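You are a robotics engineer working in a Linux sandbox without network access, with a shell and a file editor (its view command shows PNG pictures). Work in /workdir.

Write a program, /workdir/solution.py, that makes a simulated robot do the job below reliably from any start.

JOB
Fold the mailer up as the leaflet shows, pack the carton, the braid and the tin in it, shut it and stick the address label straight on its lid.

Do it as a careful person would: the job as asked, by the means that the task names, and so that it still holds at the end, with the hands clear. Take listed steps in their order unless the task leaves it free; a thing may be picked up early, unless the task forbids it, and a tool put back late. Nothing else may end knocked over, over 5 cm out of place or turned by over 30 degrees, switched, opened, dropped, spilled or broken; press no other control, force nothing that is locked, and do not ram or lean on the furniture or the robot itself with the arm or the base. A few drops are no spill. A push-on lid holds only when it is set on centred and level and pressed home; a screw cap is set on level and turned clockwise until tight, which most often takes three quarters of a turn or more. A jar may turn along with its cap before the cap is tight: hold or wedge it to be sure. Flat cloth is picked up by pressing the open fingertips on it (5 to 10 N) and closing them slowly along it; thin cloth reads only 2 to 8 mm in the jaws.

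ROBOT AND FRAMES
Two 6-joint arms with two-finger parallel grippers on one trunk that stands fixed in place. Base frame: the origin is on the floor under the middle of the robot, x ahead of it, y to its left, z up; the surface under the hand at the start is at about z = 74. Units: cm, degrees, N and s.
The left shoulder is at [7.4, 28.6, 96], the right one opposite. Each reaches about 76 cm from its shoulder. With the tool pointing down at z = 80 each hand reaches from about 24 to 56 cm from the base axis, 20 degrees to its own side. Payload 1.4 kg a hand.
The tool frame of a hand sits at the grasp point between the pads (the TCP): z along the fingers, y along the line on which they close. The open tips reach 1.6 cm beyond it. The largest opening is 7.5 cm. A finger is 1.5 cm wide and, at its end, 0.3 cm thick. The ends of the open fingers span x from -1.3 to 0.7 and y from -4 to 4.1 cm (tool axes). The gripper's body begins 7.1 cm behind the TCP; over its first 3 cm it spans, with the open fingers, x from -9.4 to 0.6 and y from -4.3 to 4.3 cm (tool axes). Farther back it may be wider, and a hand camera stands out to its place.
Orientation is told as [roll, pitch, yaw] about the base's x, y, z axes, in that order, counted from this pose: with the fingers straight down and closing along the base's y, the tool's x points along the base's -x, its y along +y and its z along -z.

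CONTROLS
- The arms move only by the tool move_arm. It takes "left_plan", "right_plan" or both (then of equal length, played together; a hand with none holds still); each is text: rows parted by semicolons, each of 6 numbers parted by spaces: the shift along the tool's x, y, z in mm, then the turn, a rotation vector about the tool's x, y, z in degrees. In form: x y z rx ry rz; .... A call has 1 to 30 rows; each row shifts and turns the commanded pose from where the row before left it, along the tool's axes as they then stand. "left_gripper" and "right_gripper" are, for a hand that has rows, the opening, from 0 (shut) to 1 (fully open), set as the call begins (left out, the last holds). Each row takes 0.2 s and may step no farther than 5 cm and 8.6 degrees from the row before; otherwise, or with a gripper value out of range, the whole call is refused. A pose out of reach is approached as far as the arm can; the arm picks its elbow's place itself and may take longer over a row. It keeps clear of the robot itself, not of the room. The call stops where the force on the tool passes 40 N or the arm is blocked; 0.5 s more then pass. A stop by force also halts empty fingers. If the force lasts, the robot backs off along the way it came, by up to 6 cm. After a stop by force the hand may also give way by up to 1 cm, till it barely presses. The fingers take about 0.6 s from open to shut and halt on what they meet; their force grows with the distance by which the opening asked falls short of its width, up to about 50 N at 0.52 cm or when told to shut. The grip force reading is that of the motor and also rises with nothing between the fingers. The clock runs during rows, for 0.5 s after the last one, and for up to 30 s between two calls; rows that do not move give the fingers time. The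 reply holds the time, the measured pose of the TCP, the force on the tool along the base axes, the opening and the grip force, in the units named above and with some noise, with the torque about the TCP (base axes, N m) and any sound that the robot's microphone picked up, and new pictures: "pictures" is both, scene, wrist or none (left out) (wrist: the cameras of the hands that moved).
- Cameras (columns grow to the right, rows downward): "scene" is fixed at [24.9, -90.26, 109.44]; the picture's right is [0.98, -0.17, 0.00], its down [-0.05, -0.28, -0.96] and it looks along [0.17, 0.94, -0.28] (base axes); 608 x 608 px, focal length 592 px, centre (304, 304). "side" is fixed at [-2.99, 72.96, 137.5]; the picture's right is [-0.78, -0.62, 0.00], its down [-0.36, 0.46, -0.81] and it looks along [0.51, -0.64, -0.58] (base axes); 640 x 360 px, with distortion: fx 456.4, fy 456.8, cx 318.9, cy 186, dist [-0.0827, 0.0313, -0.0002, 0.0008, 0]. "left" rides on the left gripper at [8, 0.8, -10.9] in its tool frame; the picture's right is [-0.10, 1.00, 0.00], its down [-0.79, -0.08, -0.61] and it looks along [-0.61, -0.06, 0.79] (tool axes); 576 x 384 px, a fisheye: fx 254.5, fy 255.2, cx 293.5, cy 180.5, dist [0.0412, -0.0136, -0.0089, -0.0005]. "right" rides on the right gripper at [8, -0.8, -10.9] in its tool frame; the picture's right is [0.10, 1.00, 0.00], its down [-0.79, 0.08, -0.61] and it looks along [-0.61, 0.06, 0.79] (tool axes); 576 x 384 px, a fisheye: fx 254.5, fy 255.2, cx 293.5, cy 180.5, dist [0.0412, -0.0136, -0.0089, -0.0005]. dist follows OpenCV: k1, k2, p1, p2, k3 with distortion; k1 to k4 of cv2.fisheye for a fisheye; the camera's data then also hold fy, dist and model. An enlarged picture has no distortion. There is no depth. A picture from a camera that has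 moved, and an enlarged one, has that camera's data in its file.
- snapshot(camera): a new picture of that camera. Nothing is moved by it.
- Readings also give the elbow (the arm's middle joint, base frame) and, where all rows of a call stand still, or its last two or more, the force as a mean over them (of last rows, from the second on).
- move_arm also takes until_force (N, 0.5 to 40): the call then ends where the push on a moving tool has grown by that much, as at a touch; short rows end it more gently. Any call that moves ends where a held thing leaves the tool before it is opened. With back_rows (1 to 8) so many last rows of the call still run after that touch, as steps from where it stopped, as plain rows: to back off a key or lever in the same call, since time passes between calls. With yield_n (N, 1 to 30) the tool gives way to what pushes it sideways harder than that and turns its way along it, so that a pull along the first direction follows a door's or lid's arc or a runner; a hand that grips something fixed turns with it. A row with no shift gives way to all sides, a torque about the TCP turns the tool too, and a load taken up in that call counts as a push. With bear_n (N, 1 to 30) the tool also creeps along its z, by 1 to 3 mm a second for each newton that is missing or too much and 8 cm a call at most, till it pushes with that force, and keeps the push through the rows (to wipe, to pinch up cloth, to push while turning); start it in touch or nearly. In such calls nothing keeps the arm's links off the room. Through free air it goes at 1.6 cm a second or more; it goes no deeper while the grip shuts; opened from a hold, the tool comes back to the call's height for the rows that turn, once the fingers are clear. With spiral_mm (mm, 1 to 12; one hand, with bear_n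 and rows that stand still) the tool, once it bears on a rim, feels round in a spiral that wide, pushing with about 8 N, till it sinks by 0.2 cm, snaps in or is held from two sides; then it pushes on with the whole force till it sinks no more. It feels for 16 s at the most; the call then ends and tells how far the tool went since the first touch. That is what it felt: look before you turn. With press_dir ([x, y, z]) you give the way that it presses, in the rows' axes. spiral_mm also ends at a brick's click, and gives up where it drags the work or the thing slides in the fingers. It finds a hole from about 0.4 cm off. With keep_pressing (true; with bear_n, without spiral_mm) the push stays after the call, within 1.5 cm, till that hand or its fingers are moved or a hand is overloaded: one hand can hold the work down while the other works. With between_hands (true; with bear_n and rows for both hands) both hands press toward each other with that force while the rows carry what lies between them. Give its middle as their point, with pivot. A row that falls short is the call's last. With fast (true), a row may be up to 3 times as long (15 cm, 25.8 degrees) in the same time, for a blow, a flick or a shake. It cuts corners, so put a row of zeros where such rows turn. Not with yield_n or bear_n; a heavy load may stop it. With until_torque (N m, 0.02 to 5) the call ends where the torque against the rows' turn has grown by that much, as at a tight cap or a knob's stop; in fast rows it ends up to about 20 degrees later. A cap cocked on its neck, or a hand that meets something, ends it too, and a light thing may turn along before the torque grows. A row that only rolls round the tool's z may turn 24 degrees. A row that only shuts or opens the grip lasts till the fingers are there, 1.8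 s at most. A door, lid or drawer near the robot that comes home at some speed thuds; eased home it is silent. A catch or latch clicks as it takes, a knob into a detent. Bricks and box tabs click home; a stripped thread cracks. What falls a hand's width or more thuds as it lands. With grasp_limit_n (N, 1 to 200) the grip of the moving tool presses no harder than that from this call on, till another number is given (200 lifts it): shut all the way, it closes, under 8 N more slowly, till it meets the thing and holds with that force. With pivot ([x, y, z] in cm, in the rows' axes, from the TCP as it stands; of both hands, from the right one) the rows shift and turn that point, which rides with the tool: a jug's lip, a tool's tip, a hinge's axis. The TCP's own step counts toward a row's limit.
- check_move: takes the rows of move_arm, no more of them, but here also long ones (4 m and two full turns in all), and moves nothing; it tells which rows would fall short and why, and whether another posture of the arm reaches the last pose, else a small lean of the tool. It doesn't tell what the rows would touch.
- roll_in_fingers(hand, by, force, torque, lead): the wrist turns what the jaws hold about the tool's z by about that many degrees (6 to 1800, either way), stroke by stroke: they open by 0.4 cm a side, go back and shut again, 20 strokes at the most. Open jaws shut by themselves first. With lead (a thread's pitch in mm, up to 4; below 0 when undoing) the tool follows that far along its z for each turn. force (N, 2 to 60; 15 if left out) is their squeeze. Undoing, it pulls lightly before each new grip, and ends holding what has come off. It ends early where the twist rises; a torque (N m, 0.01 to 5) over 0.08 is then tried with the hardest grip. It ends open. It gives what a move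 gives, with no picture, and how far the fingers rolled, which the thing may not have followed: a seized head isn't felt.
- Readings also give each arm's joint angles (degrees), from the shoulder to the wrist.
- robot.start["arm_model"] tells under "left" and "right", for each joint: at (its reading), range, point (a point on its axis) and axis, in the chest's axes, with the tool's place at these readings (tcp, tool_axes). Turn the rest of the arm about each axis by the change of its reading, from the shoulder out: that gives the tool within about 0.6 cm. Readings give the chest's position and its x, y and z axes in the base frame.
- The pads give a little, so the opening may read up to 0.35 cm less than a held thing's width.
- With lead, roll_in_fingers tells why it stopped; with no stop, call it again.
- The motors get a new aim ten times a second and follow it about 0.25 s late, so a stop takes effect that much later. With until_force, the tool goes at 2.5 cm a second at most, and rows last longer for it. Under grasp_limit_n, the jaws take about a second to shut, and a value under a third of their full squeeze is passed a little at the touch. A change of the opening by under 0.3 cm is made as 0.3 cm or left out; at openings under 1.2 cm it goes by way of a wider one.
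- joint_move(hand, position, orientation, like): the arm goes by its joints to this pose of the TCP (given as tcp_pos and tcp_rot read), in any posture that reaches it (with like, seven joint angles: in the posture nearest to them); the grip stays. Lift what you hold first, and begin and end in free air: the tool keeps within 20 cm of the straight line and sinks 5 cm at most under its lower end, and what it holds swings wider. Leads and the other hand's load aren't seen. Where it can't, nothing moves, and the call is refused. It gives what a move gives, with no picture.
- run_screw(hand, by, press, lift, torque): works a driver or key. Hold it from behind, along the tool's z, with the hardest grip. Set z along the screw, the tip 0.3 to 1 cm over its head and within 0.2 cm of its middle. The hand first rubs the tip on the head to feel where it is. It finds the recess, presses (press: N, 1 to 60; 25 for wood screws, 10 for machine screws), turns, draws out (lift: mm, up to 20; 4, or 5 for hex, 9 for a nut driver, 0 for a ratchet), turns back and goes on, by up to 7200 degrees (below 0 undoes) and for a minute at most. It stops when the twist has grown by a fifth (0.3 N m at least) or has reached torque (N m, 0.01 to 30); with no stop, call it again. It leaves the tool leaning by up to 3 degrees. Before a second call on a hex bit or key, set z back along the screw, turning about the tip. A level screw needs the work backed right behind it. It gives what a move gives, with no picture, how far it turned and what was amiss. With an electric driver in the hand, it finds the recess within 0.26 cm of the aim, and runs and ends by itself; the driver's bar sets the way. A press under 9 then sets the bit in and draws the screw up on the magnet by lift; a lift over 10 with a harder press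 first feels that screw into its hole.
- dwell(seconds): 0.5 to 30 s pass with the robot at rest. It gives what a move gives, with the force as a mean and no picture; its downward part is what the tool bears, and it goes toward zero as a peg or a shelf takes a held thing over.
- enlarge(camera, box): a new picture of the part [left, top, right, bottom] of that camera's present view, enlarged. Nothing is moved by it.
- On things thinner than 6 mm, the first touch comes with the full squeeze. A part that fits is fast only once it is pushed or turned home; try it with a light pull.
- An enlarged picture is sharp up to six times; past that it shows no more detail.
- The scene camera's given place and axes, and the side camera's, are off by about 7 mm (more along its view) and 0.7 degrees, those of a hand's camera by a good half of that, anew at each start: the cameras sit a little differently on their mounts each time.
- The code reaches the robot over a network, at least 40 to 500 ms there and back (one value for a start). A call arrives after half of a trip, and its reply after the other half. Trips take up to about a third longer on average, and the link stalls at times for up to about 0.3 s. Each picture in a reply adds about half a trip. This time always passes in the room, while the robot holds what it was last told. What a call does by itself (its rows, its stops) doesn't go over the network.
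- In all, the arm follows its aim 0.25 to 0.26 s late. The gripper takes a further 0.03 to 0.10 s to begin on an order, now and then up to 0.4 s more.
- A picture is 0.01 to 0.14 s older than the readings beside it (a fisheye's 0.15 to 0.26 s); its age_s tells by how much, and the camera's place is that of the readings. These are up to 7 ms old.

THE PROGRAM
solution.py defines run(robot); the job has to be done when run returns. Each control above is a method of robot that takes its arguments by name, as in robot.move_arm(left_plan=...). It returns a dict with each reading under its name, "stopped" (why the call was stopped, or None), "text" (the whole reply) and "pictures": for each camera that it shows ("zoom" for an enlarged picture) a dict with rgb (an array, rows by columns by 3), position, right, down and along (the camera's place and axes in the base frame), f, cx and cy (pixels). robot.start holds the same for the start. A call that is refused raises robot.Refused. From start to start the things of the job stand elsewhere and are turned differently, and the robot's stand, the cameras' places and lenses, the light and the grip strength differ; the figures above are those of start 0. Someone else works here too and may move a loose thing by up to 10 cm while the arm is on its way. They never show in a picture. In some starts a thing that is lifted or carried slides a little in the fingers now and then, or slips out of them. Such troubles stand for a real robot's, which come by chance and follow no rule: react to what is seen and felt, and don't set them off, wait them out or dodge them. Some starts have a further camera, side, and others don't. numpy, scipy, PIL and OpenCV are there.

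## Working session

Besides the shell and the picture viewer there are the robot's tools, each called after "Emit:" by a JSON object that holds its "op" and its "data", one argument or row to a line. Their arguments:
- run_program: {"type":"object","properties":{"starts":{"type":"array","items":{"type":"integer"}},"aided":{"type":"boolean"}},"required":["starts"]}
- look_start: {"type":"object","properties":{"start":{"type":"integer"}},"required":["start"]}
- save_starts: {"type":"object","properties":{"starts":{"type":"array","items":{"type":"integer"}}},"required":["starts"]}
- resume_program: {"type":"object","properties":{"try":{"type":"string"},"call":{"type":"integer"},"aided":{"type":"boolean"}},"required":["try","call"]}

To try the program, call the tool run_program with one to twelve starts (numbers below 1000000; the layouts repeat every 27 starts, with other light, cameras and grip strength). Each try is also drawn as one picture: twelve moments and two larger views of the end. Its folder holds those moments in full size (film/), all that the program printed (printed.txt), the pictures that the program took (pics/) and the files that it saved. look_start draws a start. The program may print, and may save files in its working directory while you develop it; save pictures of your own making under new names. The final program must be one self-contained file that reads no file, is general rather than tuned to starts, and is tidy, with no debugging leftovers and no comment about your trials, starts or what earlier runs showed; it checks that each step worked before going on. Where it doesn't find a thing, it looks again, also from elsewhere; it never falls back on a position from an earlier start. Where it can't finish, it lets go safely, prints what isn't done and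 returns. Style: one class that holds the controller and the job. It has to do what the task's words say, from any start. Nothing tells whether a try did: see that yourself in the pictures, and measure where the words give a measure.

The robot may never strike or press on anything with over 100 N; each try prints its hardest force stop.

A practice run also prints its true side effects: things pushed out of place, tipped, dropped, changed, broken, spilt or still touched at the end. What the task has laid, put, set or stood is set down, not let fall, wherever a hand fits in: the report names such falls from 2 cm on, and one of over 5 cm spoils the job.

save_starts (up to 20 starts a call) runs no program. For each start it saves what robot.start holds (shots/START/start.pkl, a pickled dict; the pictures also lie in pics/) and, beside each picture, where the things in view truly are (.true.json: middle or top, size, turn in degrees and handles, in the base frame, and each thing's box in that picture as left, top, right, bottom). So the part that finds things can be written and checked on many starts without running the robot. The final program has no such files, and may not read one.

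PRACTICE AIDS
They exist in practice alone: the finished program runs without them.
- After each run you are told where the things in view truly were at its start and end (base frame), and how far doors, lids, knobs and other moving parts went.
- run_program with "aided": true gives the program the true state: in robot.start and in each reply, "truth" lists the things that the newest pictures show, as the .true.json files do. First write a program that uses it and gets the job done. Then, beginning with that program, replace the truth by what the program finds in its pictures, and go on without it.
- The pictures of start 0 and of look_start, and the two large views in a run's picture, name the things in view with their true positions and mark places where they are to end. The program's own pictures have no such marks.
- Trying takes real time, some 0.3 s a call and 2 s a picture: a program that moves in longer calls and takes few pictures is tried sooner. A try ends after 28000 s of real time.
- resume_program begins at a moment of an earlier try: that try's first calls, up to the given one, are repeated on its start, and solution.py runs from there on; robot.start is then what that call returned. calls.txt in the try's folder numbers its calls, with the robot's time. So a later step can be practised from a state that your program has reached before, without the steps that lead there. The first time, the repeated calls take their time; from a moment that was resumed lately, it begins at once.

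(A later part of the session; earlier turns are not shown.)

```bash
cd /workdir && cat src/1_core.py
```

```text
class Trouble(Exception):
    """A step did not work."""


class Blocked(Trouble):
    """A move was stopped on its way, or lost its hold."""


class MailerJob:
    """Controls the two arms and does the job."""

    def __init__(self, robot):
        self.robot, self.reply = robot, robot.start
        chest = np.array(robot.start['chest position'])
        self.arms = {}
        for hand in HANDS:
            model = robot.start['arm_model'][hand]
            self.arms[hand] = {
                'at': np.array(model['at'])[JOINTS], 'range': np.array(model['range'])[JOINTS],
                'points': np.array(model['point'])[JOINTS] + chest, 'axes': unit(np.array(model['axis'])[JOINTS]),
                'tcp': np.array(model['tcp']) + chest,
                'tool': Rotation.from_matrix(np.array(model['tool_axes']).T).as_matrix()}
            self.arms[hand]['home'] = self.inverse(hand, np.array([38, -31 * SIDE[hand], 82]), np.diag([-1, 1, -1.]))[0]
        self.errors = {hand: USUAL_ERRORS.copy() for hand in HANDS}
        self.command = {hand: self.reading(hand) for hand in HANDS}
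        self.aim = {hand: self.where(hand) for hand in HANDS}
        self.doubts = {hand: [] for hand in HANDS}
        self.sightings, self.mounts, self.browns = [], [], {}
        self.place = np.array([0, 0, -90.])
        self.angles = {}
        self.clicks = self.edge = 0
        self.tray = self.feeder = self.working_place = None
        self.pinned = self.holding = self.carrying = self.way_back = None

    # ------------------------------------------------------------ arms

    def forward(self, hand, joints):
        """The tool's pose, and the joints' axes and places, at these joint angles."""
        arm, turn, shift, axes, points = self.arms[hand], np.eye(3), np.zeros(3), [], []
        for axis, point, angle in zip(arm['axes'], arm['points'], joints - arm['at']):
            axes.append(turn @ axis)
            points.append(turn @ point + shift)
            turn = turn @ spin(axis * angle)
            shift = points[-1] - turn @ point
        return turn @ arm['tcp'] + shift, turn @ arm['tool'], np.array(axes), np.array(points)

    def inverse(self, hand, tcp, tool, joints=None, margin=1):
        """Joint angles for a pose, and by how much they miss it."""
        arm = self.arms[hand]
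        joints = np.array([0, 20, 80, 80, 90, 0.]) if joints is None else joints
        for _ in range(60):
            now, now_tool, axes, points = self.forward(hand, joints)
            miss = np.r_[tcp - now, 20 * np.radians(spin_of(tool @ now_tool.T))]
            if np.linalg.norm(miss) < .005:
                break
            slope = np.r_[np.cross(axes, now - points).T, 20 * axes.T]
            step = np.degrees(np.linalg.solve(slope.T @ slope + .5 * np.eye(6), slope.T @ miss))
            step *= min(1, 20 / np.abs(step).max())
            joints = np.clip(joints + step, arm['range'][:, 0] + margin, arm['range'][:, 1] - margin)
        return joints, np.linalg.norm(miss)

    def weight_on(self, hand, joints):
        """The torques (N m) that the arm's own weight puts on its joints."""
        tcp, tool, axes, points = self.forward(hand, joints)
        masses = np.array([0, 1.2, 1, .4, .4, .7])
        centres = np.array([points[0], points[1:3].mean(0), points[2:4].mean(0), points[4], points[4],
                            tcp - 12 * tool[:, 2]])
        return np.array([axes[i] @ np.cross(masses[i:] @ (centres[i:] - points[i]), -.098 * Z) for i in range(6)])

    @staticmethod
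    def deflection(errors, torques):
        """How far the joints truly stand from their readings under these torques."""
        return errors[:6] + np.r_[0, errors[12:16], 0] * torques

    def reading(self, hand):
        turn = Rotation.from_euler('xyz', self.reply[f'{hand}_tcp_rot'], degrees=True).as_matrix()
        return np.array(self.reply[f'{hand}_tcp_pos']), turn * [-1, 1, -1]

    def joints(self, hand):
        return self.inverse(hand, *self.reading(hand), np.array(self.reply[f'{hand}_joint angles'])[JOINTS], 0)[0]

    def truly(self, hand, joints, torques, errors):
        """The tool's true place and axes at these joint readings."""
        tcp, tool = self.forward(hand, joints + self.deflection(errors, torques))[:2]
        return tcp + errors[16:], tool

    def where(self, hand):
        """The tool's true pose in the base frame."""
        joints = self.joints(hand)
        return self.truly(hand, joints, self.weight_on(hand, joints), self.errors[hand]) + (np.zeros(6),)

    def posture(self, hand, target, joints=None, margin=1):
        """The true joint angles for a pose of the base frame, and by how much they miss it."""
        return self.inverse(hand, target[0] - self.errors[hand][16:], target[1], joints, margin)

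    def to_base(self, target, place=None):
        origin, axes = frame_of(self.place if place is None else place)
        return origin + axes @ target[0], axes @ target[1], (target[2].reshape(2, 3) @ axes.T).ravel()

    def to_mailer(self, target):
        origin, axes = frame_of(self.place)
        return axes.T @ (target[0] - origin), axes.T @ target[1], (target[2].reshape(2, 3) @ axes).ravel()

    def leeway(self, hand, targets, place=None):
        """The least room (cm) that the arm has in these poses, 3 degrees of a joint's range counting as 1 cm."""
        joints, least = None, np.inf
        for target in targets:
            tcp, tool, _ = self.to_base(target, place)
            joints, miss = self.posture(hand, (tcp, tool), joints, 0)
            if miss > .1:
                return -miss
            centres = np.r_[tcp + HAND_BALLS[:, :3] @ tool.T, self.forward(hand, joints)[3][3:5]]
            rooms = [np.linalg.norm(np.maximum(0, np.abs(centres - BEAM[0]) - BEAM[1]), axis=1), centres[:, 2] - TABLE]
            if self.feeder is not None:
                outside = [-cv2.pointPolygonTest(np.float32(self.feeder), (x, y), True) for x, y, _ in centres]
                rooms.append(np.hypot(np.maximum(0, outside), np.maximum(0, centres[:, 2] - TABLE - FEEDER)))
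            least = min(least, (np.array(rooms) - np.r_[HAND_BALLS[:, 3], 3.5, 3.5]).min() + 1.5,
                        np.abs(self.arms[hand]['range'].T - joints).min() / 3)
        return least

    def reaches(self, hand, targets, place=None):
        """Whether the arm reaches these poses with its joints well inside their ranges."""
        joints = None
        for target in targets:
            joints, miss = self.posture(hand, self.to_base(target, place), joints, 6)
            if miss > .1:
                return False
        return True

    def least_pitch(self, hand, targets_at, pitches, place=None):
        """The first of the pitches at which the arm reaches all of targets_at(pitch)."""
        for pitch in pitches:
            if self.reaches(hand, targets_at(pitch), place):
                return pitch
        raise Trouble(f'the {hand} hand cannot reach its work')

    def hover(self, hand, point, axes, place=None):
        """A pose in the air that leans toward the hand's shoulder as far as it must to be reached."""
        origin, frame = frame_of(self.place if place is None else place)
        lean = unit(np.cross(Z, (self.arms[hand]['points'][0] - origin) @ frame - point))
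        tilt = self.least_pitch(hand, lambda tilt: [pose(point, spin(lean * tilt) @ axes)],
                                [*range(0, 61, 5), -10, -20], place)
        return pose(point, spin(lean * tilt) @ axes)

    def aside(self, hand, u=14, v=-3, z=16, place=None):
        """A pose beside the box from which the hand's camera sees it."""
        return self.hover(hand, (SIDE[hand] * u, v, z), across(hand, 0, 12), place)

    def nearest_posture(self, hand, target, joints):
        """The joint angles for a pose; where that is just out of reach, the tool leans about its fingertips."""
        tip = target[0] + TIP * target[1][:, 2]
        lean = unit(np.cross(Z, self.arms[hand]['points'][0] - tip))
        for tilt in (0, 2, -2, 4, -4, 7, -7, 10, -10):
            found, miss = self.posture(hand, pose(tip, spin(lean * tilt) @ target[1]), joints)
            if miss < .3:
                return found
        raise Trouble(f'a pose is out of the {hand} hand\'s reach')

    def command_for(self, hand, target, joints):
        """The pose to ask for so that the soft arm gets to the target and pushes as it says."""
        joints, wrench = self.nearest_posture(hand, target, joints), target[2]
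        tcp, _, axes, points = self.forward(hand, joints)
        push = (np.cross(axes, tcp - points) @ wrench[:3] + axes @ wrench[3:]) / 100
        sag = self.deflection(self.errors[hand], self.weight_on(hand, joints) - push)
        return self.forward(hand, joints - sag + np.degrees(push / STIFFNESS))[:2], joints

    def drive(self, ways, grip=None, step=3.0, hold=0, **options):
        """Moves the hands through poses of the base frame, in rows no longer than step."""
        rows = {hand: [] for hand in ways}
        last = {hand: self.aim[hand] for hand in ways}
        for k in range(max(map(len, ways.values()))):
            goal = {hand: way[min(k, len(way) - 1)] for hand, way in ways.items()}
            change = {hand: (goal[hand][0] - a[0], spin_of(a[1].T @ goal[hand][1]), goal[hand][2] - a[2])
                      for hand, a in last.items()}
            count = max(int(np.ceil(max(np.linalg.norm(shift) / step, np.linalg.norm(turn) / min(7.5, 4 * step),
                                        np.linalg.norm(push[:3]) / 3, .5) - 1e-6))
                        for shift, turn, push in change.values())
            for hand, (shift, turn, push) in change.items():
                a = last[hand]
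                rows[hand] += [(a[0] + shift * t, a[1] @ spin(turn * t), a[2] + push * t)
                               for t in np.arange(1, count + 1) / count]
            last = goal
        for hand in ways:
            rows[hand] += rows[hand][-1:] * hold
        grips = {f'{hand}_gripper': gap / OPENING for hand, gap in (grip or {}).items()}
        while any(rows.values()):
            plans = {hand: self.plan(hand, way[:30]) for hand, way in rows.items()}
            texts = {f'{hand}_plan': plan[0] for hand, plan in plans.items()}
            self.listen(self.robot.move_arm(**texts, **grips, **options))
            for hand, plan in plans.items():
                self.command[hand], self.aim[hand] = plan[1], rows[hand][:30][-1]
            stop, done = self.reply['stopped'] or 'out of reach' * ('short' in self.reply['text']), 30
            if stop:
                count = max(map(len, rows.values()))
                rows = {hand: rows.get(hand, [self.aim[hand]] * count) for hand in HANDS}
                for hand in HANDS if self.reply['stopped'] else ways:
                    self.command[hand], self.aim[hand] = self.reading(hand), self.where(hand)
                    self.doubts[hand] = [.25, .33, .5, 1]
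                if 'left the tool' not in stop:
                    raise Blocked(f'a move was cut short: {stop}')
                if self.carrying:
                    raise Trouble(f'the {self.carrying} slipped out of the fingers')
                done = min(int(re.search(r'\d+', stop)[0]), count - 3)
            rows = {hand: way[max(0, done):] for hand, way in rows.items()}
        for hand in ways:
            if self.doubts[hand] and self.in_free_air(hand):
                self.settle(hand, self.doubts[hand].pop())

    def plan(self, hand, rows):
        """The text that takes one hand through these poses, and the pose that it is then asked to keep."""
        joints, steps, (asked, axes) = self.joints(hand), [], self.command[hand]
        for row in rows:
            (tcp, tool), joints = self.command_for(hand, row, joints)
            shift, turn = (tcp - asked) @ axes, spin_of(axes.T @ tool)
            share = 1 / max(1, np.linalg.norm(shift) / 4.9, np.linalg.norm(turn) / 8.5)
            steps.append(' '.join(f'{x * share:.3f}' for x in [*shift * 10, *turn]))
            asked, axes = asked + axes @ shift * share, axes @ spin(turn * share)
        return ';'.join(steps), (asked, axes)

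    def listen(self, reply):
        self.reply = reply
        self.clicks += str(reply.get('heard', '')).count('click')

    def move(self, ways, grip=None, place=None, **options):
        """Moves the hands through poses of the mailer's frame, or of the frame at another place."""
        ways = {hand: [self.to_base(target, place) for target in way] for hand, way in ways.items()}
        self.drive(ways, grip, **options)

    def swing(self, hand, target, place=None):
        """Poses of the base frame by which the joints turn evenly to a target, the tool not sinking on the way."""
        start, goal = self.aim[hand], self.to_base(target, place)
        first, last = self.posture(hand, start, self.joints(hand))[0], self.posture(hand, goal)[0]
        way = []
        for share in np.linspace(0, 1, 3 + int(np.abs(last - first).max() / 15))[1:-1]:
            tcp, tool = self.forward(hand, first + (last - first) * share)[:2]
            tcp = tcp + self.errors[hand][16:]
            way.append((tcp + Z * max(0, min(start[0][2], goal[0][2]) - tcp[2]), tool, np.zeros(6)))
        return way + [goal]

    def go(self, hand, *way, grip=None, **options):
        self.move({hand: way}, None if grip is None else {hand: grip}, **options)

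    def press(self, hand, at, force, up=.6):
        """Feels its way down onto something and bears on it, at(height, push) being the pose; gives both."""
        push = 0
        for _ in range(10):
            self.go(hand, at(up, push), step=.5)
            felt = self.reply[f'{hand}_force'][2]
            if push and (abs(felt - force) < 4 or felt < force and up <= -1.2):
                break
            if push or felt > 6 or up < -.4:
                up, push = max(-1.2, up + (felt - 2 - 1.4 * push) / 24), (force - 2) / 1.4
            else:
                up -= .3
        return up, push

    def pin(self, hand, u, v, tilt=25, force=21, above=9):
        """Holds the card down on the table with one hand's shut fingertips."""
        def at(up, force=0):
            return leaning(pitch, up, force)

        def leaning(pitch, up, force=0):
            return pose((u, v, CARD + up), across(hand, tilt, pitch), tip_for(pitch), -force * Z)

        pitch = self.least_pitch(hand, lambda p: [leaning(p, 0), leaning(p, 9)], range(0, 33, 8))
        self.go(hand, at(above), at(1), grip=0)
        up, push = self.press(hand, at, force, -.45)
        self.pinned = hand, np.array([u, v, CARD + up]), across(hand, tilt, pitch), tip_for(pitch), -push * Z

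    def unpin(self, up=9):
        hand, point, axes, part, _ = self.pinned
        self.go(hand, pose(point + .2 * Z, axes, part), pose(point + up * Z, axes, part))
        self.pinned = None

    def work(self, hand, *way, grip=None, **options):
        """Moves one hand while the pinning hand takes up its sideways push."""
        holder, point, axes, part, push = self.pinned
        bracing = [pose(point, axes, part, push - target[2][:3] * [.7, .7, 0]) for target in way]
        self.move({hand: way, holder: bracing}, None if grip is None else {hand: grip}, **options)

    @contextmanager
    def warily(self):
        """Frees both hands from the card if a move is stopped, so that the step can be tried again."""
        try:
            yield
        except Blocked:
            self.pinned = None
            self.drive({hand: [lifted(aim, 0)] * 3 + [raised_to(aim, 12)] for hand, aim in self.aim.items()},
                       {hand: max(2.5, min(OPENING, self.gap(hand))) for hand in HANDS})

    def in_free_air(self, hand):
        tcp, _, wrench = self.aim[hand]
        return (tcp[2] > TABLE + 10 and not wrench.any() and np.linalg.norm(self.reply[f'{hand}_force']) < 9
                and (self.gap(hand) < .02 or self.reply[f'{hand}_grasp_force'] < 3))

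    def settle(self, hand, share=.3):
        """Draws the remembered command toward the reading, so that no offset stays after a stop or builds up."""
        (tcp, tool), (now, now_tool) = self.command[hand], self.reading(hand)
        self.command[hand] = tcp + share * (now - tcp), tool @ spin(share * spin_of(tool.T @ now_tool))

    def gap(self, hand):
        return self.reply[f'{hand}_finger_gap']

    # ------------------------------------------------------------ cameras

    def raw_view(self, hand):
        picture, joints = self.robot.snapshot(camera=hand)['pictures'][hand], self.joints(hand)
        return dict(make_view(picture), hand=hand, tool=self.reading(hand), joints=joints,
                    torques=self.weight_on(hand, joints), gap=self.reply[f'{hand}_finger_gap'])

    def corrected(self, view, errors=None):
        """The view with its camera where it truly was."""
        errors = self.errors[view['hand']] if errors is None else errors
        tcp, tool = self.truly(view['hand'], view['joints'], view['torques'], errors)
        read, read_tool = view['tool']
        return dict(view, tool=(tcp, tool), position=tcp + tool @ ((view['position'] - read) @ read_tool + errors[6:9]),
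                    axes=view['axes'] @ read_tool @ spin(errors[9:12]).T @ tool.T)

    def informed(self, raw):
        """The corrected view, with what is known of the table."""
        return dict(self.corrected(raw), browns=self.browns.get(raw['hand']), edge=self.edge)

    def view(self, hand):
        return self.informed(self.raw_view(hand))

    def locate(self, views, creases=()):
        """Fits the mailer's place and the named creases to its outline."""
        def state(x):
            return self.place + x[:3], {**self.angles, **{name: self.angles.get(name, 0) + change
                                                          for name, change in zip(creases, x[3:])}}

        def model(x):
            points = np.concatenate(list(mailer_rims(*state(x)).values()))
            return [(view, points + Z * CARD / 2) for view in views]

        def wanted(x):
            return np.concatenate([against_table(view, mailer_rims(*state(x))) for view in views])

        self.believe(*state(fit_edges(model, [view['brown'] for view in views], [1, 1, 3] + [10] * len(creases),
                                      (20, 12, 8, 4, 3), .05, wanted)[0]))

    def believe(self, place, angles):
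        """Takes the mailer to be at this place, without moving the hand that holds it."""
        holding = self.holding and self.to_base(self.holding[1])
        self.place, self.angles = place, angles
        self.holding = self.holding and (self.holding[0], self.to_mailer(holding))

    def find_mailer(self, views, creases=()):
        """Fits the mailer to the pictures, searching more widely if it is not about where it was left."""
        evidence, before = [card_evidence(view) for view in views], (self.place, self.angles)
        for enough in (.75, .5):
            self.locate(views, creases)
            match = agreement(views, evidence, self.place, self.angles)
            self.log('== agree %.2f' % match)
            if match > enough:
                return
            self.believe(likeliest_place(views, evidence, *before), before[1])
        raise Trouble('the mailer does not look as it should')

    def look(self, hands=HANDS, creases=()):
        """Takes pictures and finds the mailer in them."""
        views = [self.view(hand) for hand in hands]
        self.find_mailer(views, creases)
        return views

    def calibrate(self, sightings):
        """Fits the arms' errors to groups of pictures of the flat blank; gives them, its last place and the misfit."""
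        def misfit(x):
            errors = dict(zip(HANDS, x[:count].reshape(2, -1)))
            parts = [(errors[hand] - USUAL_ERRORS) / ERROR_SPREAD for hand in HANDS]
            parts += [(self.truly(hand, joints, torques, errors[hand])[0] - tcp) / HOME_SPREAD
                      for hand, joints, torques, tcp in homes]
            parts += [weight @ (errors[hand][6:12] - mount) for hand, mount, weight in self.mounts]
            for group, place in zip(sightings, x[count:].reshape(-1, 3)):
                origin, axes = frame_of(place)
                for raw, position, camera, weight in group['views']:
                    view = self.corrected(raw, errors[raw['hand']])
                    parts.append(weight @ np.r_[(view['position'] - origin) @ axes - position,
                                                spin_of((view['axes'] @ axes).T @ camera)])
            return np.concatenate(parts)

        homes = [(hand, arm['home'], self.weight_on(hand, arm['home']), self.forward(hand, arm['home'])[0])
                 for hand, arm in self.arms.items()]
        count = 2 * len(USUAL_ERRORS)
        first = np.concatenate([self.errors[hand] for hand in HANDS] + [group['place'] for group in sightings])
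        fit = least_squares(misfit, first, max_nfev=6)
        newest = fit.fun[-6 * len(sightings[-1]['views']):]
        return dict(zip(HANDS, fit.x[:count].reshape(2, -1))), fit.x[-3:], np.sqrt(np.mean(newest ** 2))

    def survey(self, stations):
        """Looks at the flat blank from several stations, which calibrates the arms and finds the blank."""
        for shift in ((0, 0, 0), (2, 0, 3), (0, 0, 6)):
            group, views = {'views': []}, []
            for station in stations:
                self.drive({hand: [lifted(station[hand], shift)] for hand in HANDS}, BOTH_OPEN, step=4)
                for hand in HANDS:
                    self.settle(hand)
                    raw = self.raw_view(hand)
                    mount, known, share = mount_from_fingers(raw)
                    if share > .7:
                        spread = np.linalg.inv(known) + np.diag([.06] * 3 + [.1] * 3) ** 2
                        self.mounts.append((hand, mount, np.linalg.cholesky(np.linalg.inv(spread)).T))
                    view = self.informed(raw)
                    place = blank_seen_at(view)
                    view, known, count, share = camera_from_blank(view, place)
                    self.log('   view', hand, count, round(share, 2))
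                    if count < 80 or share < .68:
                        continue
                    origin, axes = frame_of(place)
                    both = np.kron(np.eye(2), axes)
                    spread = 2 * both.T @ np.linalg.inv(known) @ both + np.diag([.07] * 3 + [.12] * 3) ** 2
                    numbers = {key: raw[key] for key in ('hand', 'tool', 'joints', 'torques', 'position', 'axes')}
                    group['views'].append((numbers, (view['position'] - origin) @ axes, view['axes'] @ axes,
                                           np.linalg.cholesky(np.linalg.inv(spread)).T))
                    group['place'] = place
                    views.append(raw)
                    inside = cv2.erode(cover(view, mailer_rims(place, {})), np.ones((7, 7))) > own_hand(raw)
                    red, green, blue = table_colour(view, place)
                    self.browns[hand] = (red - blue) / (red + green + blue + 60), np.median(view['brown'][inside])
            if {view['hand'] for view in views} != set(HANDS):
                continue
            errors, place, misfit = self.calibrate(self.sightings + [group])
            if misfit < 2.5:
                self.errors, self.place = errors, place
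                self.sightings.append(dict(group, place=self.place))
                self.aim = {hand: self.where(hand) for hand in HANDS}
                return [self.informed(view) for view in views]
        raise Trouble('the flat mailer was not found')
```

```bash
cd /workdir; cat src/7_job.py; cat exp.py | head -80; cat b.sh; cat sm2.sh; cat lv.py; ls runs | tail -20
```

```text
    # ------------------------------------------------------------ the job

    def fold(self):
        """Folds the flat blank into an open box with both side walls locked."""
        self.crease_back_ear('right')
        self.crease_back_ear('left')
        self.stand_front_wall()
        self.crease_front_ear('left')
        self.crease_front_ear('right')
        self.raise_back_wall()
        self.roll_side('right')
        self.lock_side('right')
        self.change_hands()
        self.roll_side('left')
        self.lock_side('left')

    def withdraw(self):
        """Puts back what is carried, opens both hands and lifts them clear."""
        if self.carrying:
            with suppress(Trouble):
                self.drive({'right': self.swing('right', self.to_mailer(self.way_back[0]))})
                self.drive({'right': self.way_back}, step=1, hold=1)
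            self.carrying = None
        for hand in HANDS:
            try:
                here = self.where(hand)
                self.drive({hand: [here] * 3 + [raised_to(here, 16)]},
                           {hand: min(OPENING, self.gap(hand) + 1.5)}, step=2)
            except Trouble as trouble:
                print(f'The {hand} hand is not clear: {trouble}.')

    def run(self):
        steps = [('fold the mailer', (self.look_around, self.square_up, self.fold)),
                 ('pack the carton, the braid and the tin', (self.pack,)),
                 ('shut the lid', (self.make_room_for_lid, self.crease_wings, self.fold_tuck, self.shut_lid)),
                 ('stick the label on', (self.stick_label,))]
        for k, (_, parts) in enumerate(steps):
            try:
                for part in parts:
                    part()
            except (Trouble, self.robot.Refused) as trouble:
                print(f'Stopped because {trouble}. Not done:', '; '.join(name for name, _ in steps[k:]) + '.')
                self.withdraw()
                return
        print('The mailer is folded, packed, shut and labelled.')
def xtab(self, hand, tag):
    self.peek(hand); T=self.robot.truth
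    a,b,c=[T.get(f'mailer {hand} {n}',{}).get('now',np.nan) for n in ('outer wall','wall top','inner wall')]
    r=self.reply
    self.log('##', self.robot.calls, tag, 'a %.1f b %.1f c %.1f tab %.3f z %.3f'%(a,b,c,-(7.31*cos(a)+.66*cos(a+b)+7.3*cos(a+b+c)),7.31*sin(a)+.66*sin(a+b)+7.3*sin(a+b+c)), 'clicks', self.clicks)
def xseat(self, hand):
    gap = 5.4
    def palm(up, down=0, v=-4.4):
        return pose((SIDE[hand] * 9.2, v, HEIGHT + .35 + up), across(hand, 0, 41), (.6, 0, -7.1), -down * Z)
    self.move({hand: [self.on_side(hand, 5.4, 8.9, 20, 5.4)], OTHER[hand]: [self.held(12, 0, 2)]}, step=1)
    self.move({hand: [self.on_side(hand, 4.6, 7.5, 13, gap)], OTHER[hand]: [self.held(12)]}, step=1)
    self.go(hand, *[self.on_side(hand, *place, gap) for place in ((4.5, 5.5, 5), (4.3, 3, 0), (4.3, 1.6, 0))], step=1)
    self.go(hand, self.on_side(hand, 6.7, 1.5, 0, 2.8), grip=2.8, hold=1, step=.7)
    self.go(hand, self.on_side(hand, 8.8, 1.5), grip=0, hold=5, grasp_limit_n=30); self.xtab(hand,'pinch')
    self.go(hand, self.on_side(hand, 8.9, 1.5), self.on_side(hand, 8.9, 1.5), palm(1), grip=2, step=1); self.xtab(hand,'open')
    up, push = self.press(hand, palm, 18); self.xtab(hand,'palm'); self.zoom((9,-3,6),7)
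    for limit in (18, 30):
        self.go(hand, palm(up, push), grip=0, hold=6, grasp_limit_n=limit); self.xtab(hand,'re %d'%limit)
        self.go(hand, palm(up + .1, push), grip=2, hold=2); self.xtab(hand,'open')
    up, push = self.press(hand, palm, 27, up+.3); self.xtab(hand,'palm 27 %.2f'%up)
    for limit in (18, 30):
        self.go(hand, palm(up, push), grip=0, hold=6, grasp_limit_n=limit); self.xtab(hand,'re %d'%limit)
        self.go(hand, palm(up + .1, push), grip=2, hold=2); self.xtab(hand,'open')
    self.go(hand, palm(up+.6), palm(up+.6, 0, -3.4), step=.5); self.xtab(hand,'shifted')
    up, push = self.press(hand, lambda u,p: palm(u,p,-3.4), 18, up+.3); self.xtab(hand,'palm -3.4 %.2f'%up)
    for limit in (18, 30):
        self.go(hand, palm(up, push,-3.4), grip=0, hold=6, grasp_limit_n=limit); self.xtab(hand,'re %d'%limit)
        self.go(hand, palm(up + .1, push,-3.4), grip=2, hold=2); self.xtab(hand,'open')
Dev.xtab, Dev.xseat = xtab, xseat
#!/bin/bash
# ./b.sh "stage; stage(args)"  -> dev solution.py
cd /workdir; cat src/[0-8]_*.py devh.py exp.py > solution.py
python3 - "$1" >> solution.py <<'P'
import sys
print('def run(robot): stages(robot,%r)'%[('job.'+s.strip() if '(' in s else s.strip()) for s in sys.argv[1].split(';')])
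P
python3 -c "import solution"
#!/bin/bash
# shorter summary: stages without notes are dropped
python3 /workdir/sm.py "$@" | sed -E 's/ (stand_front|raise_back|roll_[rl]|set_box_aside|wings)@[0-9]+ / /g; s/ (roll_[rl])@[0-9]+ / /g; s/\/0//g; s/,things \[[^]]*\] \[[^]]*\]//; s/(back_ear|front_ear)_([lr])@[0-9]+/\2/g; s/look_around@0://; s/tuck([0-9]+),tuck[0-9]+/t\1/g'
import sys,re
# lv.py run a b : compact log lines between calls a and b
f='/workdir/runs/'+sys.argv[1]+'/log.txt'; a,b=int(sys.argv[2]),int(sys.argv[3]); hand=sys.argv[4] if len(sys.argv)>4 else 'lr'; c=0
for l in open(f):
    m=re.match(r'(\d+) ([lr])',l)
    if m: c=int(m[1])
    if not a<=c<=b or (m and m[2] not in hand): continue
    l=re.sub(r'\s+',' ',l); l=re.sub(r' t [\d.]+| rot \[.*?\]','',l)
    l=re.sub(r'-?\d+\.\d\d+',lambda m:('%.1f'%float(m[0])) if l[max(0,m.start()-2):m.start()]!='g ' else m[0],l)
    l=re.sub(r'\.(?=[ \]])','',l).replace('[ ','[').replace(' ]',']').replace('aim ','').replace('err ','e').replace('F [','F[')
    print(l[:150])
102_start1033
103_start1028
104_start1030
104_start1032
104_start1034
104_start1035
104_start1036
104_start1037
104_start1038
104_start1039
104_start1040
104_start1041
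105_start1032
106_start1032
107_start1032
108_start1024
109_start1032
110_start1024
111_start1034
112_start1038
```

```bash
cd /workdir && grep '##' runs/112_start1038/log.txt; cat devh.py; python3 lv.py 104_start1038 150 200 r | head -120
```

```text
## 157 pinch a 90.0 b 69.9 c 110.1 tab 0.620 z 0.237 clicks 0
## 159 open a 89.9 b 69.5 c 109.3 tab 0.771 z 0.244 clicks 0
## 163 palm a 89.9 b 70.1 c 108.6 tab 0.786 z 0.238 clicks 0
## 166 re 18 a 90.0 b 70.7 c 109.4 tab 0.610 z 0.228 clicks 0
## 168 open a 89.9 b 69.9 c 108.9 tab 0.772 z 0.240 clicks 0
## 170 re 30 a 90.0 b 74.6 c 105.6 tab 0.611 z 0.185 clicks 0
## 172 open a 89.6 b 82.0 c 97.4 tab 0.729 z 0.107 clicks 1
## 178 palm 27 0.55 a 90.2 b 89.2 c 90.3 tab 0.724 z 0.017 clicks 1
## 180 re 18 a 90.3 b 92.3 c 88.1 tab 0.608 z -0.019 clicks 1
## 182 open a 89.6 b 92.1 c 87.3 tab 0.736 z -0.009 clicks 1
## 184 re 30 a 90.3 b 93.4 c 87.0 tab 0.608 z -0.032 clicks 1
## 186 open a 89.6 b 93.2 c 86.2 tab 0.736 z -0.021 clicks 1
## 188 shifted a 89.6 b 93.2 c 86.2 tab 0.736 z -0.021 clicks 1
## 193 palm -3.4 0.57 a 89.7 b 93.2 c 86.2 tab 0.736 z -0.023 clicks 1
## 195 re 18 a 90.3 b 93.9 c 86.4 tab 0.620 z -0.038 clicks 1
## 197 open a 89.6 b 93.7 c 85.7 tab 0.735 z -0.027 clicks 1
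## 199 re 30 a 90.3 b 94.0 c 86.4 tab 0.607 z -0.039 clicks 1
## 201 open a 89.6 b 93.8 c 85.6 tab 0.735 z -0.028 clicks 1


# ======== dev harness
import pickle, glob, time, traceback
np.set_printoptions(precision=2, suppress=True, linewidth=200)
class Spy:
    def __init__(s, robot): s.r = robot; s.calls = 0; s.start = robot.start; s.Refused = robot.Refused; s.f = open('log.txt', 'w'); s.truth = {}
    def log(s, *a): print(*a, file=s.f, flush=True)
    def __getattr__(s, k):
        def call(**kw):
            r = getattr(s.r, k)(**kw); s.calls += 1; s.last = r
            if k in ('snapshot', 'enlarge', 'dwell') and (r.get('heard') or 'click' in r.get('text', '')): s.log('   HEARD in', k, s.calls, r.get('heard'), r.get('text')[:200])
            if k in ('snapshot', 'enlarge') and r.get('truth'):
                T = {t['name']: t for t in r['truth']}; s.truth.update(T)
                s.log('   T', s.calls, ' '.join(''.join(w[0] for w in k[7:].replace('wing', 'Wing').split()) + '=%.1f' % t['now'] for k, t in sorted(T.items()) if abs(t.get('now', 0)) > .5), [T['mailer'][k] for k in ('centre', 'yaw', 'tilt')] if 'mailer' in T else '')
            return r
        return call
class Dev(MailerJob):
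    def log(self, *a): self.robot.log(*a)
    def drive(self, ways, *a, **k):
        try: super().drive(ways, *a, **k)
        finally:
            for h in ways:
                p, R, _ = self.to_mailer(self.where(h)); pa, Ra, _ = self.to_mailer(ways[h][-1]); r = self.reply
                self.log(self.robot.calls, h[0], 't', r['t'], 'aim', pa + 1.6 * Ra[:, 2], 'err', p - pa, 'rot', np.round(spin_of(R @ Ra.T), 1), 'F', np.round(np.array(r[h + '_force']) @ frame_of(self.place)[1]), 'g', r[h + '_finger_gap'], r[h + '_grasp_force'], (r['stopped'] or '')[:60], r.get('heard', ''),
                         *[l[:400] + str(r[h + '_joint angles']) for l in r['text'].split('\n') if 'short' in l])
    def calibrate(self, s):
        e, p, m = super().calibrate(s); self.log('== cal', len(s[-1]['views']), round(m, 2), e['left'], e['right'], p); return e, p, m
    def view(self, hand):
        v = super().view(hand); self.keep(v); return v
    def keep(self, v):
        self.robot.kept = self.robot.__dict__.get('kept', []) + [dict({k: x for k, x in v.items() if k not in ('light', 'brown', 'rgb')}, rgb=self.robot.last['pictures'][v['hand']]['rgb'], place=self.place.copy(), angles=dict(self.angles), truth=self.robot.last.get('truth'), call=self.robot.calls)]
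    def locate(self, views, creases=(), *a, **k):
        sh = super().locate(views, creases, *a, **k); self.log('== loc 0', self.place, {n: round(float(self.angles[n])) for n in creases}); return sh
    def press(self, hand, at, f, *a):
        c = self.robot.calls; up = super().press(hand, at, f, *a); self.log('== press', hand[0], f, 'up %.2f felt %.0f in %d' % (up[0], self.reply[hand + '_force'][2], self.robot.calls - c)); return up
    def free_place(self, o, *a):
        g = super().free_place(o, *a); self.log('== goal', g, self.crowding(g[None], o)); return g
    def zoom(self, pt=(0, 0, 5), half=16, cam='scene'):
        c = self.scene; o, B = frame_of(self.place); q = np.array([c['right'], c['down'], c['along']]) @ (o + B @ pt - c['position'])
        x, y = q[:2] / q[2] * c['f'] + [c['cx'], c['cy']]; w = half * c['f'] / q[2]; x = np.clip(x, w, 608 - w); y = np.clip(y, w, 608 - w)
        self.robot.enlarge(camera=cam, box=[int(x - w), int(y - w), int(x + w), int(y + w)])
    def peek(self, hand='left'): self.robot.snapshot(camera=hand)
def stages(robot, names):
    t0 = time.time(); spy = Spy(robot); k0 = 0
    if robot.start['t'] > .5:
        files = sorted(glob.glob('/workdir/runs/*/ck_*.pkl'))[::-1]
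        key = '_%.1f_%.0f.pkl' % (robot.start['t'], 0)
        cand = [(abs(float(f.split('_')[-2]) - robot.start['t']), i, f) for i, f in enumerate(files)]
        for _, _, f in sorted(cand):
            d = pickle.load(open(f, 'rb'))
            if np.allclose(d['pos'], robot.start['left_tcp_pos'] + robot.start['right_tcp_pos'], atol=.3): break
        job = Dev.__new__(Dev); job.__dict__.update(MailerJob(spy).__dict__ if 'arm_model' in robot.start else {'carrying': None}); job.__dict__.update(d['state']); job.robot, job.reply = spy, robot.start; spy.calls, k0 = d['calls'], d['k']
    else:
        job = Dev(spy); job.scene = {k: v for k, v in robot.start['pictures']['scene'].items() if k != 'rgb'}
    try:
        for k, name in enumerate(names):
            if k < k0: continue
            spy.log('==', name, 'from call', spy.calls, 'real %.0f' % (time.time() - t0))
            exec(name if '(' in name else 'job.' + name + '()', dict(globals(), job=job))
            job.reply = spy.dwell(seconds=.5)
            state = {k: v for k, v in job.__dict__.items() if k not in ('robot', 'reply')}
            pickle.dump(dict(pos=job.reply['left_tcp_pos'] + job.reply['right_tcp_pos'], state=state, calls=spy.calls, k=k + 1), open('ck_%d_%.1f_0.pkl' % (k, job.reply['t']), 'wb'))
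    except Exception as e:
        spy.log('ERR', repr(e), *[f'{f.name}:{f.lineno}' for f in traceback.extract_tb(e.__traceback__)[2:]]); job.zoom(half=22)
    spy.log('== end at call', spy.calls, 'real %.0f' % (time.time() - t0)); pickle.dump(spy.__dict__.get('kept', []), open('kept.pkl', 'wb'))
def zoomh(job, hand, pt, half=4):
    v = job.corrected(job.raw_view(hand)); o, B = frame_of(job.place); P = o + B @ np.array(pt, float)
    x, y = project(v, P[None])[0]; w = half * v['f'] / np.linalg.norm(P - v['position']); x = np.clip(x, w, 576 - w); y = np.clip(y, w, 384 - w)
    job.robot.enlarge(camera=hand, box=[int(x - w), int(y - w), int(x + w), int(y + w)])
Dev.zoomh = zoomh
151 r [7.9 0.4 8.0] e[0.1 -0.0 0.1] F[3 -2 1] g 5.36 0.1 
152 r [7.2 0.4 6.9] e[-0.1 0.1 0.3] F[3 -4 2] g 5.4 0.1 
153 r [7 0.4 1.6] e[-0.2 0.2 0.4] F[-0 0 4] g 5.4 0.1 
 T 154 fw=86.8 lbe=91.8 lfe=96.0 rbe=93.0 rfe=94.4 riw=43.8 row=90.3 rwt=98.6 [[40.0, 0.3, 74.1], -89.0, 0] 
156 r [8.1 0.4 1.5] e[0 0.4 0.3] F[-1 0 6] g 2.7 4.8 
157 r [8.8 0.4 1.5] e[0.1 0.4 0.2] F[2 -4 8] g 0.86 32.5 
 T 158 bw=91.0 lbe=91.8 lfe=96.0 rbe=89.6 rfe=89.7 riw=110.7 row=90.1 rwt=69.3 [[40.1, 0.3, 74.1], -89.0, 0] 
159 r [9.2 1.8 2.6] e[-0.0 -0.2 -0.2] F[-1 2 -3] g 1.94 0.0 
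160 r [9.2 1.8 2.2] e[-0 -0.1 0.0] F[0 -1 6] g 1.98 0.5 
161 r [9.2 1.8 2.4] e[0.1 -0.2 -0.3] F[1 -2 16] g 1.98 1.1 
== press r 18 up 0.8 felt 16 in 2 
162 r [9.2 1.8 2.4] e[-0.2 -0.3 -0.3] F[1 -0 16] g 0.9 22.7 
163 r [9.2 1.8 2.5] e[-0.4 -0.2 -0.4] F[-2 0 12] g 1.98 0.0 
164 r [9.2 1.8 2.4] e[-0.1 -0.2 -0.3] F[3 -4 16] g 0.9 22.5 
165 r [9.2 1.8 2.5] e[-0.4 -0.2 -0.4] F[-2 -1 13] g 1.98 0.1 
166 r [9.2 1.8 2.4] e[-0.1 -0.1 -0.3] F[-1 -2 14] g 0.86 33.2 
167 r [9.2 1.8 2.5] e[-0.4 -0.2 -0.4] F[-2 1 10] g 1.94 0.0 
168 r [9.2 1.8 2.4] e[-0.1 -0.1 -0.3] F[-0 -1 15] g 0.86 34.9 
169 r [9.2 1.8 2.5] e[-0.4 -0.1 -0.3] F[-4 1 10] g 1.94 0.1 
170 r [9.2 1.8 2.5] e[-0.1 -0.1 -0.2] F[2 -1 -1] g 1.98 0.0 
171 r [9.2 0.3 11.0] e[0.1 -0.1 -0.3] F[0 1 -3] g 2.95 0.1 
172 r [8.8 -0 8.8] e[-0.1 -0.0 0.2] F[-1 -0 2] g 0.0 13.8 
173 r [8.8 -0 7.9] e[-0.1 0 0.2] F[1 0 1] g 0.0 13.9 
174 r [8.8 -0 7.6] e[-0.1 -0.0 0.2] F[-0 0 3] g 0.0 13.6 
175 r [8.8 -0 7.3] e[-0.0 0.0 0.4] F[-1 0 10] g 0.0 14.2 
176 r [8.8 -0 7.6] e[0.1 -0.3 -0.3] F[-1 -1 25] g 0.0 14.0 
== press r 22 up 0.0 felt 25 in 4 
177 r [13 -1.5 13] e[-0.1 -0.1 -0.1] F[-2 5 0] g 0.0 13.9 
178 r [19.6 0.4 6.3] e[0.1 0.1 0.1] F[-0 -1 3] g 7.45 0.2 
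179 r [7.0 0.4 6.5] e[0.1 -0.0 0.0] F[1 -2 3] g 7.45 0.1 
180 r [7.3 0.4 7.0] e[0.3 -0.0 -0.3] F[2 0 -4] g 5.4 0.3 
181 r [7.2 0.4 6.9] e[0.2 0.0 -0.1] F[3 -4 -0] g 5.4 0.2 
182 r [7 0.4 1.6] e[-0.1 0.3 0.1] F[1 -1 2] g 5.4 0.2 
 T 183 fw=86.7 lbe=92.2 lfe=96.0 rbe=89.3 rfe=90.0 riw=80.5 row=87.2 rwt=63.2 [[40.1, 0.3, 74.2], -89.0, 0] 
184 r [8.1 0.4 1.5] e[0.0 0.3 0.0] F[-0 -1 0] g 2.84 0.9 
185 r [8.8 0.4 1.5] e[0.0 0.1 0.0] F[2 -1 1] g 0.86 31.7 
 T 186 bw=91.0 lbe=92.3 lfe=96.0 rbe=89.5 rfe=89.5 riw=110.3 row=90.0 rwt=69.8 [[40.1, 0.3, 74.2], -89.0, 0] 
187 r [9.2 1.8 2.6] e[0 -0 -0.0] F[-2 3 -2] g 1.94 0.0 
188 r [9.2 1.8 2.2] e[0.1 0.1 0.1] F[-1 -1 3] g 1.94 0.1 
189 r [9.2 1.8 1.9] e[0.0 0.1 0.3] F[1 -2 10] g 1.98 0.4 
190 r [9.2 1.8 2.2] e[0.1 0.1 -0.1] F[2 -4 17] g 1.98 0.2 
== press r 18 up 0.6 felt 17 in 3 
191 r [9.2 1.8 2.2] e[-0.1 0.1 -0.1] F[0 -1 15] g 0.9 21.3 
192 r [9.2 1.8 2.4] e[-0.4 0.1 -0.2] F[1 -2 13] g 1.98 0.1 
193 r [9.2 1.8 2.2] e[-0.1 0.1 -0.1] F[1 -0 17] g 0.97 20.9 
194 r [9.2 1.8 2.4] e[-0.4 0.1 -0.1] F[-2 2 11] g 1.94 0.1 
195 r [9.2 1.8 2.2] e[-0.1 0.1 -0.1] F[1 -1 17] g 0.86 33.8 
196 r [9.2 1.8 2.4] e[-0.4 0.2 -0.1] F[-2 -0 10] g 1.94 0.0 
197 r [9.2 1.8 2.2] e[-0.0 0.2 -0.1] F[-1 -2 14] g 0.86 27.0 
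198 r [9.2 1.8 2.4] e[-0.3 0.2 -0.2] F[-3 -1 11] g 1.94 0.0 
199 r [9.2 1.8 2.4] e[-0.1 0.2 0.1] F[1 -1 -1] g 1.98 0.1 
200 r [9.2 0.3 10.8] e[-0.0 0.1 -0.1] F[-2 2 -3] g 2.99 0.0 
```

```bash
cd /workdir && python3 lv.py 112_start1038 150 186 | grep -v '^ T' | head -80; cat lstat.py; cat lk.sh
```

```text
151 r [7.9 0.4 8.0] e[0.1 -0.1 0.0] F[3 -3 2] g 5.36 0.1 
151 l [-8.0 3.1 3.7] e[-0.4 0.2 -0.0] F[-1 -3 17] g 0.22 51.2 
152 r [7.2 0.4 6.9] e[-0.1 0.1 0.3] F[3 -3 2] g 5.36 0.0 
152 l [-8.0 3.1 3.7] e[-0.6 0.2 -0.1] F[-2 -3 19] g 0.22 50.9 
153 r [7 0.4 1.6] e[-0.2 0.2 0.3] F[0 1 4] g 5.4 0.3 
155 r [8.1 0.4 1.5] e[-0.0 0.3 0.3] F[-0 -0 7] g 2.7 4.6 
156 r [8.8 0.4 1.5] e[0.1 0.3 0.2] F[0 -0 7] g 0.86 31.4 
## 157 pinch a 90.0 b 69.9 c 110.1 tab 0.6 z 0.2 clicks 0 
158 r [9.2 1.8 2.6] e[0.1 -0.3 -0.3] F[-1 3 -1] g 1.94 0.0 
## 159 open a 89.9 b 69.5 c 109.3 tab 0.8 z 0.2 clicks 0 
160 r [9.2 1.8 2.2] e[-0.0 -0.2 0.0] F[-0 -0 6] g 1.98 0.6 
161 r [9.2 1.8 1.9] e[-0.1 -0.1 0.2] F[5 -6 15] g 1.98 1.0 
162 r [9.2 1.8 2.5] e[0.1 -0.1 -0.3] F[-0 1 14] g 1.98 0.7 
== press r 18 up 0.8 felt 14 in 3 
## 163 palm a 89.9 b 70.1 c 108.6 tab 0.8 z 0.2 clicks 0 
165 r [9.2 1.8 2.5] e[-0.2 -0.2 -0.4] F[-1 1 13] g 0.9 23.7 
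## 166 re 18 a 90.0 b 70.7 c 109.4 tab 0.6 z 0.2 clicks 0 
167 r [9.2 1.8 2.6] e[-0.4 -0.1 -0.4] F[-4 3 9] g 1.98 0.1 
## 168 open a 89.9 b 69.9 c 108.9 tab 0.8 z 0.2 clicks 0 
169 r [9.2 1.8 2.5] e[-0.1 -0.2 -0.4] F[-1 1 14] g 0.9 30.1 
## 170 re 30 a 90.0 b 74.6 c 105.6 tab 0.6 z 0.2 clicks 0 
171 r [9.2 1.8 2.6] e[-0.2 -0.3 -0.5] F[-4 1 8] g 1.94 0.0 click 
## 172 open a 89.6 b 82.0 c 97.4 tab 0.7 z 0.1 clicks 1 
173 r [9.2 1.8 2.8] e[0.0 -0.2 -0.2] F[-1 -1 -3] g 1.98 0.0 
174 r [9.2 1.8 2.5] e[-0 -0.2 -0.1] F[0 -1 2] g 1.98 0.1 
175 r [9.2 1.8 2.2] e[0.1 -0.1 -0.1] F[-0 -1 2] g 1.98 0.1 
176 r [9.2 1.8 1.9] e[-0.1 -0.2 0.2] F[2 -5 9] g 1.98 0.1 
177 r [9.2 1.8 2.2] e[0.1 -0.5 -0.5] F[-1 -2 24] g 1.98 0.1 
== press r 27 up 0.6 felt 24 in 5 
## 178 palm 27 0.6 a 90.2 b 89.2 c 90.3 tab 0.7 z 0.0 clicks 1 
179 r [9.2 1.8 2.2] e[-0.1 -0.5 -0.6] F[2 -1 25] g 0.94 26.2 
## 180 re 18 a 90.3 b 92.3 c 88.1 tab 0.6 z -0.0 clicks 1 
181 r [9.2 1.8 2.3] e[-0.3 -0.4 -0.6] F[0 -0 20] g 2.02 0.2 
## 182 open a 89.6 b 92.1 c 87.3 tab 0.7 z -0.0 clicks 1 
183 r [9.2 1.8 2.2] e[-0.0 -0.4 -0.5] F[2 -1 24] g 0.94 31.4 
## 184 re 30 a 90.3 b 93.4 c 87.0 tab 0.6 z -0.0 clicks 1 
185 r [9.2 1.8 2.3] e[-0.2 -0.4 -0.6] F[-3 -2 22] g 1.98 0.2 
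## 186 open a 89.6 b 93.2 c 86.2 tab 0.7 z -0.0 clicks 1 
import sys,re,glob
for r in sorted(glob.glob('/workdir/runs/*'))[-int(sys.argv[1]):]:
    side=None; out=''
    try: L=open(r+'/log.txt').read().split('\n')
    except: continue
    prev=None
    for l in L:
        if l.startswith('== ') and 'from call' in l:
            if side: print(r[-12:],side,out)
            m=re.search(r"lock_side\('(.)",l); side=m and m[1]; out=''
        if not side: continue
        if 'HEARD' in l: out+=' HEARD'
        m=re.match(r'(\d+) %s .*aim \[(.*?)\] err \[(.*?)\].* F \[(.*?)\] g ([\d.]+) ([\d.]+)'%side,l)
        if m:
            a=[float(x) for x in m[2].split()]; F=[float(x) for x in m[4].split()]; g,f=float(m[5]),float(m[6])
            if abs(abs(a[0])-8.8)<.01 and abs(a[2]-1.5)<.01: out+=' ||%.2f'%g
            elif abs(abs(a[0])-9.2)<.01 and a[2]<3 and g<1.85: out+=' %.2f/%d/F%d'%(g,f,F[2])
            if 'click' in l: out+=' CLICK'+('p' if a[2]>5 else '')
    if side: print(r[-12:],side,out)
#!/bin/bash
# lock details of the last n runs
for f in $(ls -d /workdir/runs/* | tail -${1:-1}); do echo $f; python3 - $f <<'P'
import sys,re,numpy as np
side=None
for l in open(sys.argv[1]+'/log.txt'):
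    if l.startswith('== ') and 'from call' in l:
        m=re.search(r"lock_side\('(.)",l); side='l' if 'xlock' in l else m and m[1]
        if side: print(l.strip()[:50])
    if not side: continue
    if l.lstrip().startswith('T'):
        d=dict(re.findall(r'(\w+)=([-\d.]+)',l)); k=[side+x for x in('ow','wt','iw')]
        if all(x in d for x in k):
            o,t,i=[float(d[x]) for x in k]; s=np.sin; r=np.radians
            print('   T',l.split()[1],o,t,i,'tab %.3f'%(7.31*s(r(o-90))+.66*s(r(o+t-90))+7.3*s(r(270-o-t-i))))
    elif re.search('click|== press|ERR|stop',l) or re.search(r'^\d+ %s .* g (0\.[5-9]|1\.[0-6])'%side,l):
        print(re.sub(r' t [\d.]+| aim \[.*?\]','',re.sub(r'\s+',' ',l))[:110])
P
done
```

```bash
cd /workdir && python3 lstat.py 45 | cut -c1-220
```

```text
098_start621 r  ||0.87 0.99/19/F21 CLICK
098_start621 l  ||1.05 0.90/20/F14 CLICK
098_start623 r  ||0.85 0.90/21/F17 CLICK
098_start623 l  ||1.75 ||1.08 ||0.85 0.87/24/F11 CLICK
098_start625 r  ||0.87 0.99/20/F18 CLICK
098_start625 l  ||0.87 0.90/23/F15 CLICK
098_start635 r  ||0.87 0.99/18/F21 0.90/22/F18 0.87/34/F16 0.87/33/F14 ||0.87 0.90/23/F16 0.96/23/F17 0.87/29/F20 CLICK
098_start635 l  ||2.29 ||0.87 ||0.87 CLICK
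01_start1003 r  ||0.87 0.87/33/F17 CLICK
01_start1003 l  ||0.87 0.99/20/F19 0.87/33/F15 CLICK
01_start1004 r  ||0.87 0.90/21/F14 0.90/33/F14 CLICK
01_start1004 l  ||0.87 CLICK
01_start1005 r  ||0.89 CLICK
01_start1005 l  ||0.89 0.89/23/F14 0.89/22/F16 0.89/33/F13 CLICK
01_start1009 r  ||0.86 1.74/14/F22 1.70/23/F22 1.45/27/F23 0.99/26/F24 ||0.86 1.45/14/F20 1.20/20/F21 0.88/26/F22 CLICK
01_start1009 l  ||0.86 0.88/30/F11 CLICK
01_start1017 r  ||0.88 0.98/21/F19 0.88/25/F17 CLICK
01_start1017 l  ||0.91 0.88/36/F11 0.91/19/F10 0.88/38/F12 CLICK
01_start1024 r  ||0.86 0.99/16/F23 0.89/25/F23 CLICK
01_start1024 l  ||2.34 ||2.24 ||1.39 ||0.89 CLICKp
04_start1030 r  ||0.87 0.90/21/F16 CLICK
04_start1030 l  ||0.90 0.87/31/F10 CLICK
04_start1032 r  ||0.87 0.99/21/F22 CLICK
04_start1032 l  ||0.86 0.86/36/F9 0.87/23/F10 0.87/30/F9 CLICK
04_start1035 r  ||0.86 1.03/11/F17 0.89/37/F14 0.89/37/F13 CLICK
04_start1035 l  ||0.86 0.89/20/F12 CLICK
04_start1036 r  ||0.86 0.97/23/F17 CLICK
04_start1036 l  ||0.86 0.97/20/F18 CLICK
04_start1037 r  ||0.87 0.90/26/F14 0.96/24/F20 CLICK
04_start1037 l  ||0.87 0.90/17/F17 CLICK
04_start1038 r  ||0.86 0.90/22/F16 0.90/22/F16 0.86/33/F14 0.86/34/F15 ||0.86 0.90/21/F15 0.97/20/F17 0.86/33/F17 0.86/27/F14 ||0.86 1.44/15/F19 1.33/20/F20 0.86/32/F17 0.90/29/F19 ||0.86 1.58/15/F18 1.44/20/F19 0.86/29/
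04_start1039 r  ||0.87 0.91/23/F15 0.88/24/F16 CLICK
04_start1039 l  ||0.88 0.89/22/F16 CLICK
04_start1040 r  ||0.85 1.54/14/F22 1.33/23/F21 0.91/29/F23 1.37/26/F24 ||0.87 1.48/14/F18 1.02/20/F19 0.90/29/F15 0.88/35/F16 ||0.88 0.92/19/F15 CLICK
04_start1040 l  ||0.87 0.88/31/F13 CLICK
04_start1041 r  ||0.91 0.94/17/F14 CLICK
04_start1041 l  ||0.86 0.89/30/F12 CLICK
```

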